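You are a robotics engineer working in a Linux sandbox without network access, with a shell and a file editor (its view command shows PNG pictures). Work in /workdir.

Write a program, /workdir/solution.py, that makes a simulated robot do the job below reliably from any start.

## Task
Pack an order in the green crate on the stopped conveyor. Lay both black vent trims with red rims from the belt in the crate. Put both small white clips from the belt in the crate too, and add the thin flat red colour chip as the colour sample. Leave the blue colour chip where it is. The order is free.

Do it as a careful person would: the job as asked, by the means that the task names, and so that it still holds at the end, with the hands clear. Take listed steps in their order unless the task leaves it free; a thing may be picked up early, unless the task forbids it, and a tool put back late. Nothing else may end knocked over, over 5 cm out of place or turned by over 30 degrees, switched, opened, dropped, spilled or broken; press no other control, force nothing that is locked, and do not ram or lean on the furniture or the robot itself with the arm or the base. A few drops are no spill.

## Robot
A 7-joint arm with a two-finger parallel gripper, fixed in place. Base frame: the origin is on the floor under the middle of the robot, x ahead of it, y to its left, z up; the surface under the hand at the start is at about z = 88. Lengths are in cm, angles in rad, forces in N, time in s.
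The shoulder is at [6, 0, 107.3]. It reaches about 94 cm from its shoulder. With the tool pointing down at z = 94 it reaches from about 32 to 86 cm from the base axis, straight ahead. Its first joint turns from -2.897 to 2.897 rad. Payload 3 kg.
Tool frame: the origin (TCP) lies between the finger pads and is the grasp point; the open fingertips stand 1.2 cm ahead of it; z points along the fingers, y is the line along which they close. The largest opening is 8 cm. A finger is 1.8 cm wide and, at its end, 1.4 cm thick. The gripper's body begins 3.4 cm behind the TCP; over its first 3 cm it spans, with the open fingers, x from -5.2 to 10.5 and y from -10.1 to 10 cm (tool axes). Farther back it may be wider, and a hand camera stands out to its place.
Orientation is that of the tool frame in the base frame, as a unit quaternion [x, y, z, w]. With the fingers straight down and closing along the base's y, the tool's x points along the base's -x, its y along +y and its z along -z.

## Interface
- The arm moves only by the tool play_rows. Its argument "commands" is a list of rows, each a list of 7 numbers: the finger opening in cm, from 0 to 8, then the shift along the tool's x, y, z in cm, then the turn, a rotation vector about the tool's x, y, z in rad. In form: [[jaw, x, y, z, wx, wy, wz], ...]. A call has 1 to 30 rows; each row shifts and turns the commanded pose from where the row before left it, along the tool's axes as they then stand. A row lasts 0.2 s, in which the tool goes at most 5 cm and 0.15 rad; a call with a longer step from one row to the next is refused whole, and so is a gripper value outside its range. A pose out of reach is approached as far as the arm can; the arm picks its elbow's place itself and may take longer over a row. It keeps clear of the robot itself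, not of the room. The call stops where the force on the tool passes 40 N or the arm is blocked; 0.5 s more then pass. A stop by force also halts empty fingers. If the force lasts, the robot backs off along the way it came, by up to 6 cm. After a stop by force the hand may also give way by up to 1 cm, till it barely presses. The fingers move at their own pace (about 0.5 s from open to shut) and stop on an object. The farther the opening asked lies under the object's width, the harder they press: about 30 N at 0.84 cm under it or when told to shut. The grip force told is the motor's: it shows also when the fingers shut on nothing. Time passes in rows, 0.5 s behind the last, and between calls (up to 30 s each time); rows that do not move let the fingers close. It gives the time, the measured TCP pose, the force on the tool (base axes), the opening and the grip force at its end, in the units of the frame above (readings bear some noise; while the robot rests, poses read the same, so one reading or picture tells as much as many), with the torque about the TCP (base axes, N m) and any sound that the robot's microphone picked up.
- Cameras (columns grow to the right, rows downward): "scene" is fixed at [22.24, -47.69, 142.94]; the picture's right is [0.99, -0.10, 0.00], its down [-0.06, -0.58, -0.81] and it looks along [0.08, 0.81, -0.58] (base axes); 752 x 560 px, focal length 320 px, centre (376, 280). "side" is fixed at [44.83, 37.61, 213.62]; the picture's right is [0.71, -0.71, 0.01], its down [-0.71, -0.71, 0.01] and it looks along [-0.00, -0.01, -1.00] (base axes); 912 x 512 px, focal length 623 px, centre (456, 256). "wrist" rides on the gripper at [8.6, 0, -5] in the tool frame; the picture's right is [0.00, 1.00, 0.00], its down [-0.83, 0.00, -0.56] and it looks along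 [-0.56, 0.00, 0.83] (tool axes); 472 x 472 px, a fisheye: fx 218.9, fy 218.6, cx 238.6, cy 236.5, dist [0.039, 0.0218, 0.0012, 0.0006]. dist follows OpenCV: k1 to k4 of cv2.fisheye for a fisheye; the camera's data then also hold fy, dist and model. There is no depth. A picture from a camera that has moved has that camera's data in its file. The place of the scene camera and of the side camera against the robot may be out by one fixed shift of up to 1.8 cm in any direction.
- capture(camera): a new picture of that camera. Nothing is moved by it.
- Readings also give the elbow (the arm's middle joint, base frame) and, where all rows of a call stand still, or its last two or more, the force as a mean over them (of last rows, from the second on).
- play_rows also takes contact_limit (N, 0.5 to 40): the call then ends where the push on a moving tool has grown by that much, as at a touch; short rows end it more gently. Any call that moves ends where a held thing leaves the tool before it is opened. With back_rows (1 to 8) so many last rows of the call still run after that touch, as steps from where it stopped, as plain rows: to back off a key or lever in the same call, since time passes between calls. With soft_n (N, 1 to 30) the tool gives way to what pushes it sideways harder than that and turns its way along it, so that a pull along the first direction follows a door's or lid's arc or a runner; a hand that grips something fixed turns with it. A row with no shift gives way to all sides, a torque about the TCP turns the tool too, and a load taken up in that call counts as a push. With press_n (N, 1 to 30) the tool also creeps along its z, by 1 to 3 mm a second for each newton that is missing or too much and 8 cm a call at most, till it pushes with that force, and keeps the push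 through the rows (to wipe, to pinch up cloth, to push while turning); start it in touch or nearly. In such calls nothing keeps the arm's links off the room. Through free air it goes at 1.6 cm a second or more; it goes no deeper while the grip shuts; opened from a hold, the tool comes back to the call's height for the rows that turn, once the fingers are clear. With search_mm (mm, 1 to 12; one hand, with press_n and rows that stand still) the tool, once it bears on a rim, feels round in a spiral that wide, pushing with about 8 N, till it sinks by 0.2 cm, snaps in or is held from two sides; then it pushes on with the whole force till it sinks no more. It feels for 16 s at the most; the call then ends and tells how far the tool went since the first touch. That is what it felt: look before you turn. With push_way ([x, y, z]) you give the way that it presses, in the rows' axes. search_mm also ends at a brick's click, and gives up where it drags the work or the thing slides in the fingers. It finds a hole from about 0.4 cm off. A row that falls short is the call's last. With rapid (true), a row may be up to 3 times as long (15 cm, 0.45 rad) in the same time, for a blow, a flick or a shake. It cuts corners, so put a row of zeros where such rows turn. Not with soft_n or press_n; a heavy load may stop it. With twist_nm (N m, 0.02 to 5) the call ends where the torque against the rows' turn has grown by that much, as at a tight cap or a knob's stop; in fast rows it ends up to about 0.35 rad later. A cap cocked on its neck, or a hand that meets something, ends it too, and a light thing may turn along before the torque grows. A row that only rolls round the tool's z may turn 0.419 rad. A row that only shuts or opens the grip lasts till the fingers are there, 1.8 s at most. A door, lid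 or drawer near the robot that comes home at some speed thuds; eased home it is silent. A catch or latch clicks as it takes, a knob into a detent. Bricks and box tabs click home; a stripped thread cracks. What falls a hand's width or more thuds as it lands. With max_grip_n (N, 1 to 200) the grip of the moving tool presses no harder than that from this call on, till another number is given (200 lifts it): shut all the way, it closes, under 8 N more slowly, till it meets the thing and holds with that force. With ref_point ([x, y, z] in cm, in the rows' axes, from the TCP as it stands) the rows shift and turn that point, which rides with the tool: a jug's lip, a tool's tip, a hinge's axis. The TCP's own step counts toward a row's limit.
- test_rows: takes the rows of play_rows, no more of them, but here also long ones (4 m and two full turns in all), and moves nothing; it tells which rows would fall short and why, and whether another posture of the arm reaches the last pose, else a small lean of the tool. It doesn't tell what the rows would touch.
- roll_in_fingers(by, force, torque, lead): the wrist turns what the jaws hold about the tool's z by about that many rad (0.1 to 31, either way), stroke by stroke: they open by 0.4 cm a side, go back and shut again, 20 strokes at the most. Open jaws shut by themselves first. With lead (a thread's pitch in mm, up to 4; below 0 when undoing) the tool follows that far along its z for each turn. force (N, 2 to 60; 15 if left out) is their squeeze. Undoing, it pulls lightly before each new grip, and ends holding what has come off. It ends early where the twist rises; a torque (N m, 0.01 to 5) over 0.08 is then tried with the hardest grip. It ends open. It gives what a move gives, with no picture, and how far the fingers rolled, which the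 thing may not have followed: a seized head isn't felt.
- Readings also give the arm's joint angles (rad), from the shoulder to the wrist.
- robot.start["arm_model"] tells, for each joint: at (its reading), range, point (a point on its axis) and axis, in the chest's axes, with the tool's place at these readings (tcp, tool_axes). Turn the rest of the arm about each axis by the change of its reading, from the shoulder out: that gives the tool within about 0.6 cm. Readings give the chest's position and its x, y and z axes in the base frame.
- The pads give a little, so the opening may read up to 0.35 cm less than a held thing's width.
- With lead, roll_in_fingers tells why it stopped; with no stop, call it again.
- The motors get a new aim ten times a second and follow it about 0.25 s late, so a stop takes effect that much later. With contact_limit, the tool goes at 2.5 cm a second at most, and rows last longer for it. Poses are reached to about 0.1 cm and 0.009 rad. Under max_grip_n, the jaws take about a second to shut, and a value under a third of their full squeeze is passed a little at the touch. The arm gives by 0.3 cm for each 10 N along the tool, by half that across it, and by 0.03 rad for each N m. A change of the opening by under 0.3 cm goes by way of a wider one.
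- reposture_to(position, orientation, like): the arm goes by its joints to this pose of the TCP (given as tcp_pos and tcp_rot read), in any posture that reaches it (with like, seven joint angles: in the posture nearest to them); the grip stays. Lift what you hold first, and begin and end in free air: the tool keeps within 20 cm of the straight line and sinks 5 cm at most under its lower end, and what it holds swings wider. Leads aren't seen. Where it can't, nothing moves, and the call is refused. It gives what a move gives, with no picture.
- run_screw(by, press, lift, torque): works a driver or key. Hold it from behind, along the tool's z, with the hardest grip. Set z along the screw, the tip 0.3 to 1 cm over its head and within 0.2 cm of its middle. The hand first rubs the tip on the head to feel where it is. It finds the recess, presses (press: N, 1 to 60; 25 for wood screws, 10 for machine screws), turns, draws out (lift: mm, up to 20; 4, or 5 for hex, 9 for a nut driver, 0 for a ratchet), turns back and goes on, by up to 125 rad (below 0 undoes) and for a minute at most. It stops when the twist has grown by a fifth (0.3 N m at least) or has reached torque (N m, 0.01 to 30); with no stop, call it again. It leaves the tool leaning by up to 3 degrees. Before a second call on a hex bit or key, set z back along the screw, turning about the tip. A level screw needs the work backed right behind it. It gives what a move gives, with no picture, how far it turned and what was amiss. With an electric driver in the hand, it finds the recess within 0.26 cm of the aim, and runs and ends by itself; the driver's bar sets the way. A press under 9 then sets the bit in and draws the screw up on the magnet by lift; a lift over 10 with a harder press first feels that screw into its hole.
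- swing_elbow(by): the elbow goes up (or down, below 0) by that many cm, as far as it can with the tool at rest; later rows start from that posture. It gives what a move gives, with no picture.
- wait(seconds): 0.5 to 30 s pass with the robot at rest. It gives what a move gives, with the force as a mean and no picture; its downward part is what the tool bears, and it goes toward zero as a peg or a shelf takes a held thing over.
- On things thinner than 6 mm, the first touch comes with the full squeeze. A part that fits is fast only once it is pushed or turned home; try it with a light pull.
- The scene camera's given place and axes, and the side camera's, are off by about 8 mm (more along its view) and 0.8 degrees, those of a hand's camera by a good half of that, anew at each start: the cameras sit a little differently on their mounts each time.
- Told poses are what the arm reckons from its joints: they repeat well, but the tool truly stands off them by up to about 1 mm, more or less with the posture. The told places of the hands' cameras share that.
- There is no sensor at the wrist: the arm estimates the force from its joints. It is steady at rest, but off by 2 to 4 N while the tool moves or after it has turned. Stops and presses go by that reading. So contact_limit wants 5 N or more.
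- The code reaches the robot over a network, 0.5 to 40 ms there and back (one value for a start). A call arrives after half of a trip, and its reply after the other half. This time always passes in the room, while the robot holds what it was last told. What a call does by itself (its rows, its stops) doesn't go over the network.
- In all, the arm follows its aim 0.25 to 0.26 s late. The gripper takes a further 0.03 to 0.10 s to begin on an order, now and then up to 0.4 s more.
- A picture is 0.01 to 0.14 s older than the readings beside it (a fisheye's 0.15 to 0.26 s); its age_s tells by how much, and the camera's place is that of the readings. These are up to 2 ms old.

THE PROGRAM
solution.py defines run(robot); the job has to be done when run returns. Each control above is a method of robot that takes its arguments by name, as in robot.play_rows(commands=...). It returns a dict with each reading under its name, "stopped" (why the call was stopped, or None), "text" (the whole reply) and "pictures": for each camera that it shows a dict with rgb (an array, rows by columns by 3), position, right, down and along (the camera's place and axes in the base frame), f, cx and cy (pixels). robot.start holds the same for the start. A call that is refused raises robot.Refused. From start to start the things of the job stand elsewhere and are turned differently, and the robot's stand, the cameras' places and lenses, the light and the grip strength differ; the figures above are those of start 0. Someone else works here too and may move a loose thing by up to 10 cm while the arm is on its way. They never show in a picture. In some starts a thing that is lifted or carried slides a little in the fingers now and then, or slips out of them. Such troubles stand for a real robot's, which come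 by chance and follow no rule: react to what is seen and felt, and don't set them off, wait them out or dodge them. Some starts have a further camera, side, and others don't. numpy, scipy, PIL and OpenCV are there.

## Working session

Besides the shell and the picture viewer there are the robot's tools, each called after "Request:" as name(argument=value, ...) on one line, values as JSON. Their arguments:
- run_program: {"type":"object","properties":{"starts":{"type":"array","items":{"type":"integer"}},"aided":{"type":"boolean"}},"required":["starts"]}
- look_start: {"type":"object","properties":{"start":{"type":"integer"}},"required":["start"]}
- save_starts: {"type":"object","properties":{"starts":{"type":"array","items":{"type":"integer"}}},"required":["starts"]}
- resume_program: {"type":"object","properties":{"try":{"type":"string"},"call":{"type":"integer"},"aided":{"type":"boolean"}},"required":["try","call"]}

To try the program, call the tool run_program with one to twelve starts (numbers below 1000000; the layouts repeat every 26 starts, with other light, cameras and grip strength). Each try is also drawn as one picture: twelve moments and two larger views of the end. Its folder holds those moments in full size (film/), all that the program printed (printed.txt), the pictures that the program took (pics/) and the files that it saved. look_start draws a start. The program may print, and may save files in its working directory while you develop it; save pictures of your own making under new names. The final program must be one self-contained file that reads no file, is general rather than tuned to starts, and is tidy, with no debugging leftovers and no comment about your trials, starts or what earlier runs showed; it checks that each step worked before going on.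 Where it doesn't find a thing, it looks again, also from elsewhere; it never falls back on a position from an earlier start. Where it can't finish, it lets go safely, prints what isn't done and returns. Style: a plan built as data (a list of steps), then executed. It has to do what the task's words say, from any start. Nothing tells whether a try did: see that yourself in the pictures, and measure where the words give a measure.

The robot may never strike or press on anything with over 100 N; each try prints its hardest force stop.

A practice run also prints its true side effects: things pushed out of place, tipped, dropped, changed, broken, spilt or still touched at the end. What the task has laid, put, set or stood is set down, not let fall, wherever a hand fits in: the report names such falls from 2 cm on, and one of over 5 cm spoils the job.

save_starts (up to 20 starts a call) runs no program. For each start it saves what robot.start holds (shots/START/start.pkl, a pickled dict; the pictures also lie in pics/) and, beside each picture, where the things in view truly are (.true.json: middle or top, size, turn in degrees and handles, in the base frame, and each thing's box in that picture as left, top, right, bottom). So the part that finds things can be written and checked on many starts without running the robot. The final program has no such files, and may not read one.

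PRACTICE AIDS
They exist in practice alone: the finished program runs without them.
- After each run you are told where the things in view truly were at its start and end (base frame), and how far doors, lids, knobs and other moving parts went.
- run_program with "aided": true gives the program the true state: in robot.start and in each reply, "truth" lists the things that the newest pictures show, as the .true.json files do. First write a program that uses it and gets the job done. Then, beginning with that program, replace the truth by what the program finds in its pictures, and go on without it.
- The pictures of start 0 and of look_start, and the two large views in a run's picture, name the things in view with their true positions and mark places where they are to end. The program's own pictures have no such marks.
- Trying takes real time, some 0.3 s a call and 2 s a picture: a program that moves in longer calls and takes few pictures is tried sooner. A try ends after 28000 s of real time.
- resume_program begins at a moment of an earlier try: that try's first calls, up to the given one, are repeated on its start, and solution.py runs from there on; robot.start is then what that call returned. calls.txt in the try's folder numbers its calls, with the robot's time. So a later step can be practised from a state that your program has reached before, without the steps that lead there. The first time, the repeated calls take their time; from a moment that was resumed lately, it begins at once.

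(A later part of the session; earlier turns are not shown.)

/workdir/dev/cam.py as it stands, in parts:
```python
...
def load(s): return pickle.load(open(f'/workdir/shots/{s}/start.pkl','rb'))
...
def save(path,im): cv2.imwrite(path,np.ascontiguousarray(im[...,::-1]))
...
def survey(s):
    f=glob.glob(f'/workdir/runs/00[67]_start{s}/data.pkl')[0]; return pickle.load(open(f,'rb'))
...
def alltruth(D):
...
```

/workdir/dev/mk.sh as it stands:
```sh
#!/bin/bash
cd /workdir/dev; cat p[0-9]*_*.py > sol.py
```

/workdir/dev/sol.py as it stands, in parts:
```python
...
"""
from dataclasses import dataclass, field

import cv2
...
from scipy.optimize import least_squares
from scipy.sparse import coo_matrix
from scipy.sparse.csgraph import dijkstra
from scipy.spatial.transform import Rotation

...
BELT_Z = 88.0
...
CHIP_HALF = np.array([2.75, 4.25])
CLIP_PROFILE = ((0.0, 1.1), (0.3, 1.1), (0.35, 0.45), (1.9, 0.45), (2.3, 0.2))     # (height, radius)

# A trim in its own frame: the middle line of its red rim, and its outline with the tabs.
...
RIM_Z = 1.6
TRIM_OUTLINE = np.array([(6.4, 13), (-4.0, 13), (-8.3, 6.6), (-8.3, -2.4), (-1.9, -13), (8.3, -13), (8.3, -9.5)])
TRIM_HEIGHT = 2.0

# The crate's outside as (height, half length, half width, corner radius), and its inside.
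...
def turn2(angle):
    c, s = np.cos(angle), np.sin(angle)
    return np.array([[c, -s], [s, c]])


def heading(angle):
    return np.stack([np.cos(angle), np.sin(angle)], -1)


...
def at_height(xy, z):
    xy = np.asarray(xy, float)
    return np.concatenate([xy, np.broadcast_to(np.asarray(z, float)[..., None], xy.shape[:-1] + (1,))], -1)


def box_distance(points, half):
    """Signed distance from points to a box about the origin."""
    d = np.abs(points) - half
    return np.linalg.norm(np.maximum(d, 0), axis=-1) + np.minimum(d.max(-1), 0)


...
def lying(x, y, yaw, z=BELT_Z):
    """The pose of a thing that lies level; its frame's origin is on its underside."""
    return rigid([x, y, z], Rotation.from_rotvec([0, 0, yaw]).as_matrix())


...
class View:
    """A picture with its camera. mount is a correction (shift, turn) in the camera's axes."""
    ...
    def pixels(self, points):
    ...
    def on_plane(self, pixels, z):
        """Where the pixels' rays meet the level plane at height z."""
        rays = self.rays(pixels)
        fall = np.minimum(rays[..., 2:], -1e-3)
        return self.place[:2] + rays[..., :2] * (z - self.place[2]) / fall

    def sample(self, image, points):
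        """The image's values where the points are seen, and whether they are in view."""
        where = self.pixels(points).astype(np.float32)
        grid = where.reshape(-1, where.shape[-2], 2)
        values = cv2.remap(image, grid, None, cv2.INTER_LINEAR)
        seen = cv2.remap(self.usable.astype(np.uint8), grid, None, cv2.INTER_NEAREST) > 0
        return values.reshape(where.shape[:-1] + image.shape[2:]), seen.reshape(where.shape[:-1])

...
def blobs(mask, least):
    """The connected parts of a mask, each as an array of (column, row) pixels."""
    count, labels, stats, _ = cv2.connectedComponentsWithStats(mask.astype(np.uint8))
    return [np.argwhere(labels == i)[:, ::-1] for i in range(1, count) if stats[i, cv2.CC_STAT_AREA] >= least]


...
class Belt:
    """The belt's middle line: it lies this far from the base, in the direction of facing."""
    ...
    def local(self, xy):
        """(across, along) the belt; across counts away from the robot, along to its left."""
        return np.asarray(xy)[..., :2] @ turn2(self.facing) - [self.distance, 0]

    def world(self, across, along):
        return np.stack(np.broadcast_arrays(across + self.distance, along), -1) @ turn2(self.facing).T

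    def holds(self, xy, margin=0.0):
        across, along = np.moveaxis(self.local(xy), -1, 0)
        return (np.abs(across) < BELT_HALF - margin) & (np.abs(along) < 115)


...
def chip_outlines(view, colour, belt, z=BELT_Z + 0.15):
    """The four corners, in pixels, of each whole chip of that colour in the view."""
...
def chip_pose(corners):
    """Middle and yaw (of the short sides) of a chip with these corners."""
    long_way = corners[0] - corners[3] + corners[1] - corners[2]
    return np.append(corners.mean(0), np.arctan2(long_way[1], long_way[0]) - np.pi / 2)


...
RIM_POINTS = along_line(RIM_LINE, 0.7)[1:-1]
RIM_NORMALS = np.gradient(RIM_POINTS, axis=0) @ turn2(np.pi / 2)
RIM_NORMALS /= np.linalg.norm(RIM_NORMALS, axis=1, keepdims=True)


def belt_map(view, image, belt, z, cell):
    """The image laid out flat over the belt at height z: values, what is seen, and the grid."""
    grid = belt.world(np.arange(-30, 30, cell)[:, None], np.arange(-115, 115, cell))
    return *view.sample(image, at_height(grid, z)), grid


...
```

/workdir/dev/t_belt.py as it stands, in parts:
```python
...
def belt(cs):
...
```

View /workdir/pics/hard2.png

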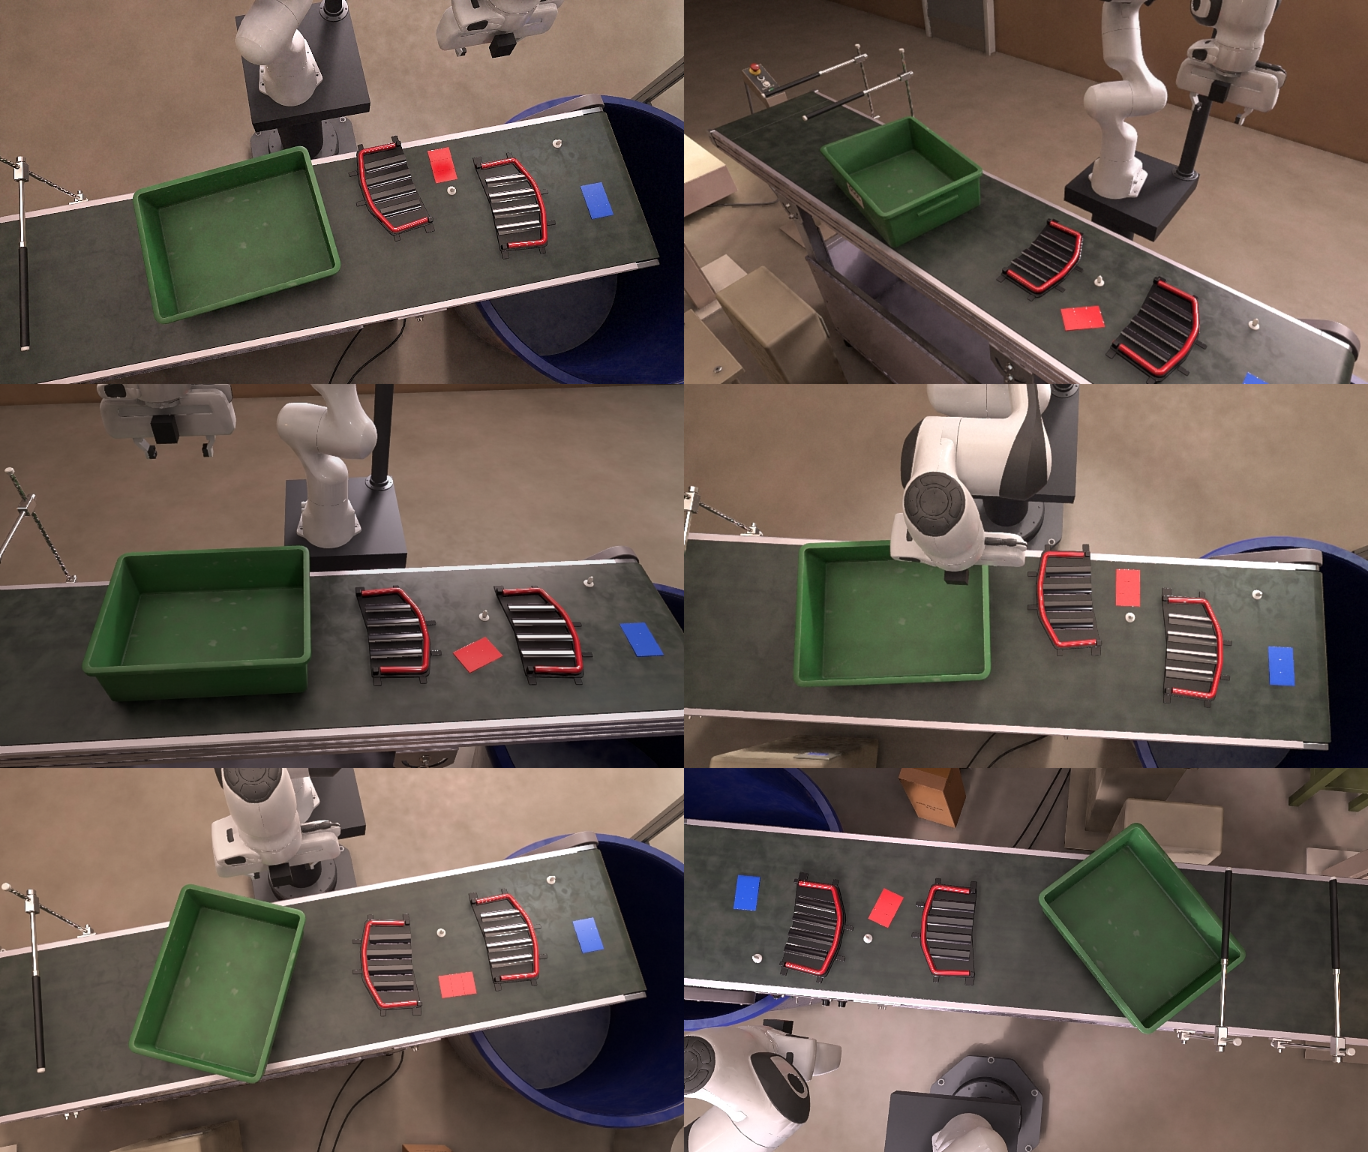

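```bash
cd /workdir/dev; cat > t_v.py <<'E'
from sol import *
import cam, pickle
cal=pickle.load(open('cal.pkl','rb'))
ims=[]
for s in cam.SURV:
    D=cam.survey(s); T=cam.alltruth(D)
    for d in D:
        v=View(d['pic'],cal[s][2])
        for t in T:
            if 'clip' not in t['name']: continue
            c=np.array(t['centre']); u=v.pixels(c); dist=np.linalg.norm(v.place-c)
            if not(30<u[0]<440 and 30<u[1]<440) or not v.usable[int(u[1]),int(u[0])]: continue
            h=219/dist*3
            M=np.array([[h/60,0,u[0]-h],[0,h/60,u[1]-h]])
            im=cv2.warpAffine(v.rgb,M,(120,120),flags=cv2.INTER_CUBIC|cv2.WARP_INVERSE_MAP).clip(0,255).astype(np.uint8)
            cv2.putText(im,'%d %.0f %.0f'%(s,dist,np.degrees(np.arccos((v.place[2]-c[2])/dist))),(2,10),0,.35,(255,255,0))
            ims.append((dist,im))
ims.sort(key=lambda a:a[0]); print(len(ims))
sel=ims[:24]+ims[24::max(1,(len(ims)-24)//36)][:36]
cam.save('/workdir/pics/clips.png',np.vstack([np.hstack([i for _,i in sel[k:k+12]]) for k in range(0,60,12)]))
E
python3 t_v.py
```

```text
263
```

View /workdir/pics/clips.png

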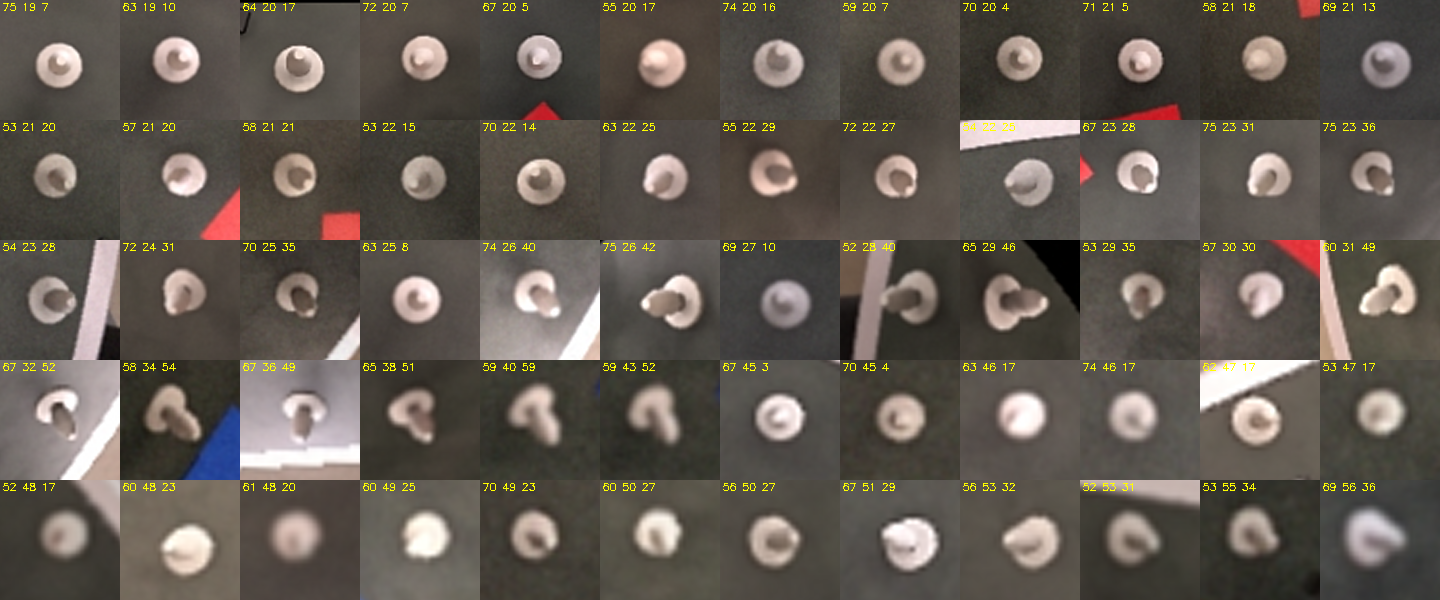

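```bash
cd /workdir/dev; python3 - <<'E'
s=open('p1_head.py').read()
s=s.replace('''from scipy.sparse import coo_matrix
from scipy.sparse.csgraph import dijkstra
''','')
s=s.replace('''from dataclasses import dataclass, field
''','''from dataclasses import dataclass, field, replace
from itertools import product
''')
s=s.replace('''CLIP_PROFILE = ((0.0, 1.1), (0.3, 1.1), (0.35, 0.45), (1.9, 0.45), (2.3, 0.2))     # (height, radius)
''','''CLIP_RADIUS = 1.1
''')
s=s.replace('''TRIM_OUTLINE = np.array([(6.4, 13), (-4.0, 13), (-8.3, 6.6), (-8.3, -2.4), (-1.9, -13), (8.3, -13), (8.3, -9.5)])
TRIM_HEIGHT = 2.0
''','''TRIM_OUTLINE = np.array([(6.6, 12.9), (-4.0, 12.9), (-8.3, 6.6), (-8.3, -2.4), (-1.9, -13), (8.3, -13), (8.3, -9.5)])
''')
s=s.replace('''def box_distance(''','''def unit(vectors):
    return vectors / np.linalg.norm(vectors, axis=-1, keepdims=True)


def square_to(vectors, axis):
    """The direction of the part of the vectors that is square to the axis."""
    return unit(vectors - np.sum(vectors * axis, -1, keepdims=True) * axis)


def box_distance(''')
open('p1_head.py','w').write(s)
s=open('p3_find.py').read()
s=s.replace('''RIM_NORMALS = np.gradient(RIM_POINTS, axis=0) @ turn2(np.pi / 2)
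RIM_NORMALS /= np.linalg.norm(RIM_NORMALS, axis=1, keepdims=True)
''','''RIM_NORMALS = unit(np.gradient(RIM_POINTS, axis=0) @ turn2(np.pi / 2))
''')
s=s.replace('''    grid = belt.world(np.arange(-30, 30, cell)[:, None], np.arange(-115, 115, cell))
    return *view.sample(image, at_height(grid, z)), grid
''','''    reach = 20 + 0.8 * (view.place[2] - z)
    grid = belt.world(np.arange(-28, 28, cell)[:, None], belt.local(view.place)[1] + np.arange(-reach, reach, cell))
    return *view.sample(image, at_height(grid, z)), grid


def find_chips(view, belt, colour, z=BELT_Z):
    """The poses of the chips of that colour that lie at about that height."""
    return [lying(*chip_pose(view.on_plane(outline, z + 0.15)), z)
            for outline in chip_outlines(view, colour, belt, z + 0.15)]


def find_clips(view, belt, z=BELT_Z):
    """The poses of the clips: light, compact spots of the right size on a darker ground."""
    cell = 0.15
    light, seen, grid = belt_map(view, 75 * np.log(view.rgb.min(-1) / 10 + 1), belt, z + 0.4, cell)
    light = cv2.GaussianBlur(light, (0, 0), 0.8)
    rise = (light - cv2.medianBlur(light.astype(np.uint8), 45)) / 75
    rise[~belt.holds(grid, 0.4)] = 0
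    peak = cv2.dilate(rise, np.ones((17, 17), np.uint8))
    spots = cv2.morphologyEx((rise > np.maximum(0.4 * peak, 0.1)).astype(np.uint8), cv2.MORPH_CLOSE, np.ones((3, 3)))
    whole, found = cv2.erode(seen.astype(np.uint8), np.ones((9, 9), np.uint8)), []
    for columns, rows in map(np.transpose, blobs(spots, 1.3 / cell ** 2)):
        hull = cv2.convexHull(grid[rows, columns].astype(np.float32))
        (narrow, wide), moments = np.sort(cv2.minAreaRect(hull)[1]), cv2.moments(hull)
        middle = np.array([moments["m10"], moments["m01"]]) / moments["m00"]
        slant = np.linalg.norm(middle - view.place[:2]) / (view.place[2] - z)
        fits = 1.45 < narrow < 2.7 and 1.8 < wide < 3.0 + 1.2 * slant and len(rows) * cell ** 2 > 0.62 * moments["m00"]
        if fits and slant < 1.2 and whole[rows, columns].all() and np.median(rise[rows, columns]) > 0.15:
            found.append(lying(*middle, 0, z))
    return found
''')
open('p3_find.py','w').write(s)
E
./mk.sh; cat > t_clip.py <<'E'
from sol import *
import cam, pickle, time
np.set_printoptions(precision=2,suppress=True,linewidth=200)
cal=pickle.load(open('cal.pkl','rb')); ims=[]; E=[]; miss=0; t0=time.time(); n=0
def crop(v,c,txt):
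    u=v.pixels(c); dist=np.linalg.norm(v.place-c); h=219/dist*4
    M=np.array([[h/60,0,u[0]-h],[0,h/60,u[1]-h]])
    im=cv2.warpAffine(v.rgb,M,(120,120),flags=cv2.INTER_CUBIC|cv2.WARP_INVERSE_MAP).clip(0,255).astype(np.uint8)
    cv2.putText(im,txt,(2,10),0,.35,(255,255,0)); ims.append(im)
for s in cam.SURV:
    D=cam.survey(s); T=cam.alltruth(D); belt=Belt(*cal[s][:2]); C=np.array([t['centre'] for t in T if 'clip' in t['name']])
    for d in D:
        v=View(d['pic'],cal[s][2]); F=[p[:2,3] for p in find_clips(v,belt)]; n+=1
        for f in F:
            e=f-C[:,:2]; k=np.linalg.norm(e,axis=1).argmin(); out=C[k,:2]-v.place[:2]
            if np.linalg.norm(e[k])>1.5: crop(v,at_height(f,88.4),'FP %d'%s)
            else: E.append((np.linalg.norm(out)/(v.place[2]-88),v.place[2]-88,e[k]@unit(out),np.linalg.norm(e[k])))
        for c in C:
            u=v.pixels(c+np.array([[0,0,0],[2,2,0],[-2,2,0],[2,-2,0],[-2,-2,0]]))
            if (u>3).all() and (u<468).all() and v.usable[u[:,1].astype(int),u[:,0].astype(int)].all() and np.linalg.norm(c[:2]-v.place[:2])<1.0*(v.place[2]-88) and not any(np.linalg.norm(f-c[:2])<1.5 for f in F): crop(v,c,'miss %d'%s)
E=np.array(E); print(len(E),len(ims),(time.time()-t0)/n)
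for lo,hi in ((0,.3),(.3,.6),(.6,.9),(.9,1.3)):
    for near in (1,0):
        e=E[(E[:,0]>=lo)&(E[:,0]<hi)&((E[:,1]<30)==near)]; print(lo,near,len(e),e[:,2].mean(),e[:,3].max())
ims=ims[:48]; ims+=[np.zeros_like(ims[0])]*(-len(ims)%12)
cam.save('/workdir/pics/clips.png',np.vstack([np.hstack(ims[k:k+12]) for k in range(0,len(ims),12)]))
E
python3 t_clip.py
```

```text
244 85 0.09986046769402245
0 1 27 -0.025537433974173726 0.20713926594251755
0 0 30 -0.07421385357714448 0.34361525192918413
0.3 1 25 -0.025799685016347468 0.27589508085776915
0.3 0 60 -0.11795718441780688 0.33940640732107186
0.6 1 37 0.09284336914654445 0.3073405599830021
0.6 0 31 -0.012649519196940566 0.2688492918370638
0.9 1 23 -0.06305809992944326 0.5703946061356402
0.9 0 11 0.1595934994143352 0.282316682349217
```

View /workdir/pics/clips.png

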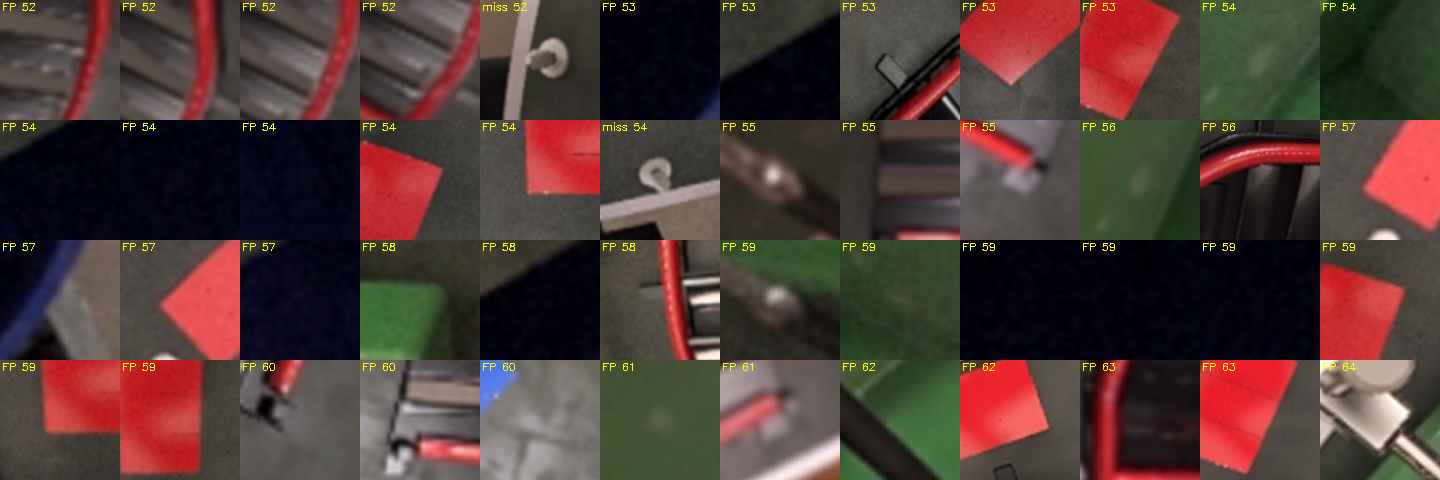

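```bash
cd /workdir/dev; cat > t_v.py <<'E'
from sol import *
import cam, pickle, time
np.set_printoptions(precision=2,suppress=True,linewidth=200)
cal=pickle.load(open('cal.pkl','rb')); R=[]
for s in cam.SURV:
    D=cam.survey(s); T=cam.alltruth(D); belt=Belt(*cal[s][:2]); C=np.array([t['centre'] for t in T if 'clip' in t['name']])
    for d in D:
        v=View(d['pic'],cal[s][2])
        for p in find_clips(v,belt):
            f=p[:2,3]; tp=np.linalg.norm(f-C[:,:2],axis=1).min()<1.5
            col,_=v.sample(v.rgb,at_height(f+np.array([0.75,2.0])[:,None,None]*heading(np.arange(24)*np.pi/12),88.4))
            disc=np.percentile(col[0],70,axis=0); ring=col[1].min(-1)
            ontrim=any(box_distance((f-t['centre'][:2])@turn2(np.radians(t['yaw'])),np.array([8.3,13]))<0 for t in T if 'vent' in t['name'])
            oncrate=any(box_distance((f-t['centre'][:2])@turn2(np.radians(t['yaw'])),np.array([20,15]))<0 for t in T if 'green' in t['name'])
            R.append((tp,disc.min(),disc.min()/disc.max(),(disc.min()+10)/(np.percentile(ring,65)+10),ontrim,oncrate,s))
R=np.array(R,float)
for tp in (1,0): print(tp,np.percentile(R[R[:,0]==tp][:,1:4],[0,1,5,50,95,100],axis=0).T)
F=R[(R[:,0]==0)&(R[:,1]>75)&(R[:,2]>0.62)&(R[:,3]>1.15)]; print(F); print(R[(R[:,0]==1)&(R[:,3]<1.5)])
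E
python3 t_v.py
```

```text
1 [[127.59 134.37 147.63 184.89 226.82 253.8 ]
 [  0.78   0.78   0.81   0.87   0.94   1.  ]
 [  1.3    1.39   1.83   2.62   3.2    3.45]]
0 [[  3.3    3.67   4.51  75.72 134.94 184.54]
 [  0.27   0.27   0.29   0.7    0.94   0.96]
 [  0.59   0.91   1.04   1.21   1.84   2.25]]
[[  0.    86.14   0.91   1.15   1.     0.    52.  ]
 [  0.    80.92   0.86   1.25   1.     0.    52.  ]
 [  0.   107.81   0.91   1.49   1.     0.    52.  ]
 [  0.   104.19   0.91   1.56   1.     0.    52.  ]
 [  0.    95.17   0.93   1.21   1.     0.    53.  ]
 [  0.   101.93   0.78   1.88   0.     0.    55.  ]
 [  0.   129.76   0.84   1.52   1.     0.    55.  ]
 [  0.   104.1    0.92   1.22   0.     0.    57.  ]
 [  0.   112.38   0.88   2.23   0.     0.    59.  ]
 [  0.   133.84   0.96   1.31   1.     0.    60.  ]
 [  0.   144.33   0.96   1.17   0.     0.    60.  ]
 [  0.   126.5    0.78   1.28   1.     0.    61.  ]
 [  0.   184.54   0.84   1.95   0.     0.    64.  ]
 [  0.    77.58   0.93   1.61   1.     0.    65.  ]
 [  0.    86.52   0.9    1.75   1.     0.    65.  ]
 [  0.   110.25   0.87   1.2    1.     0.    66.  ]
 [  0.   158.19   0.9    1.42   1.     0.    67.  ]
 [  0.   135.     0.93   1.43   1.     0.    67.  ]
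 [  0.   106.72   0.94   1.17   0.     0.    69.  ]
 [  0.    81.59   0.9    1.23   0.     0.    70.  ]
 [  0.    94.64   0.84   1.2    0.     0.    71.  ]
 [  0.   109.59   0.9    1.17   0.     0.    71.  ]
 [  0.    76.38   0.71   1.22   0.     1.    74.  ]
 [  0.   162.18   0.92   1.61   1.     0.    74.  ]
 [  0.   104.     0.83   2.25   0.     0.    75.  ]]
[[  1.   155.72   0.86   1.35   0.     0.    52.  ]
 [  1.   152.31   0.86   1.44   0.     0.    56.  ]
 [  1.   188.02   0.86   1.45   0.     0.    60.  ]
 [  1.   178.99   0.82   1.45   0.     0.    61.  ]
 [  1.   150.66   0.85   1.36   0.     0.    66.  ]
 [  1.   222.46   0.91   1.3    0.     0.    75.  ]]
```

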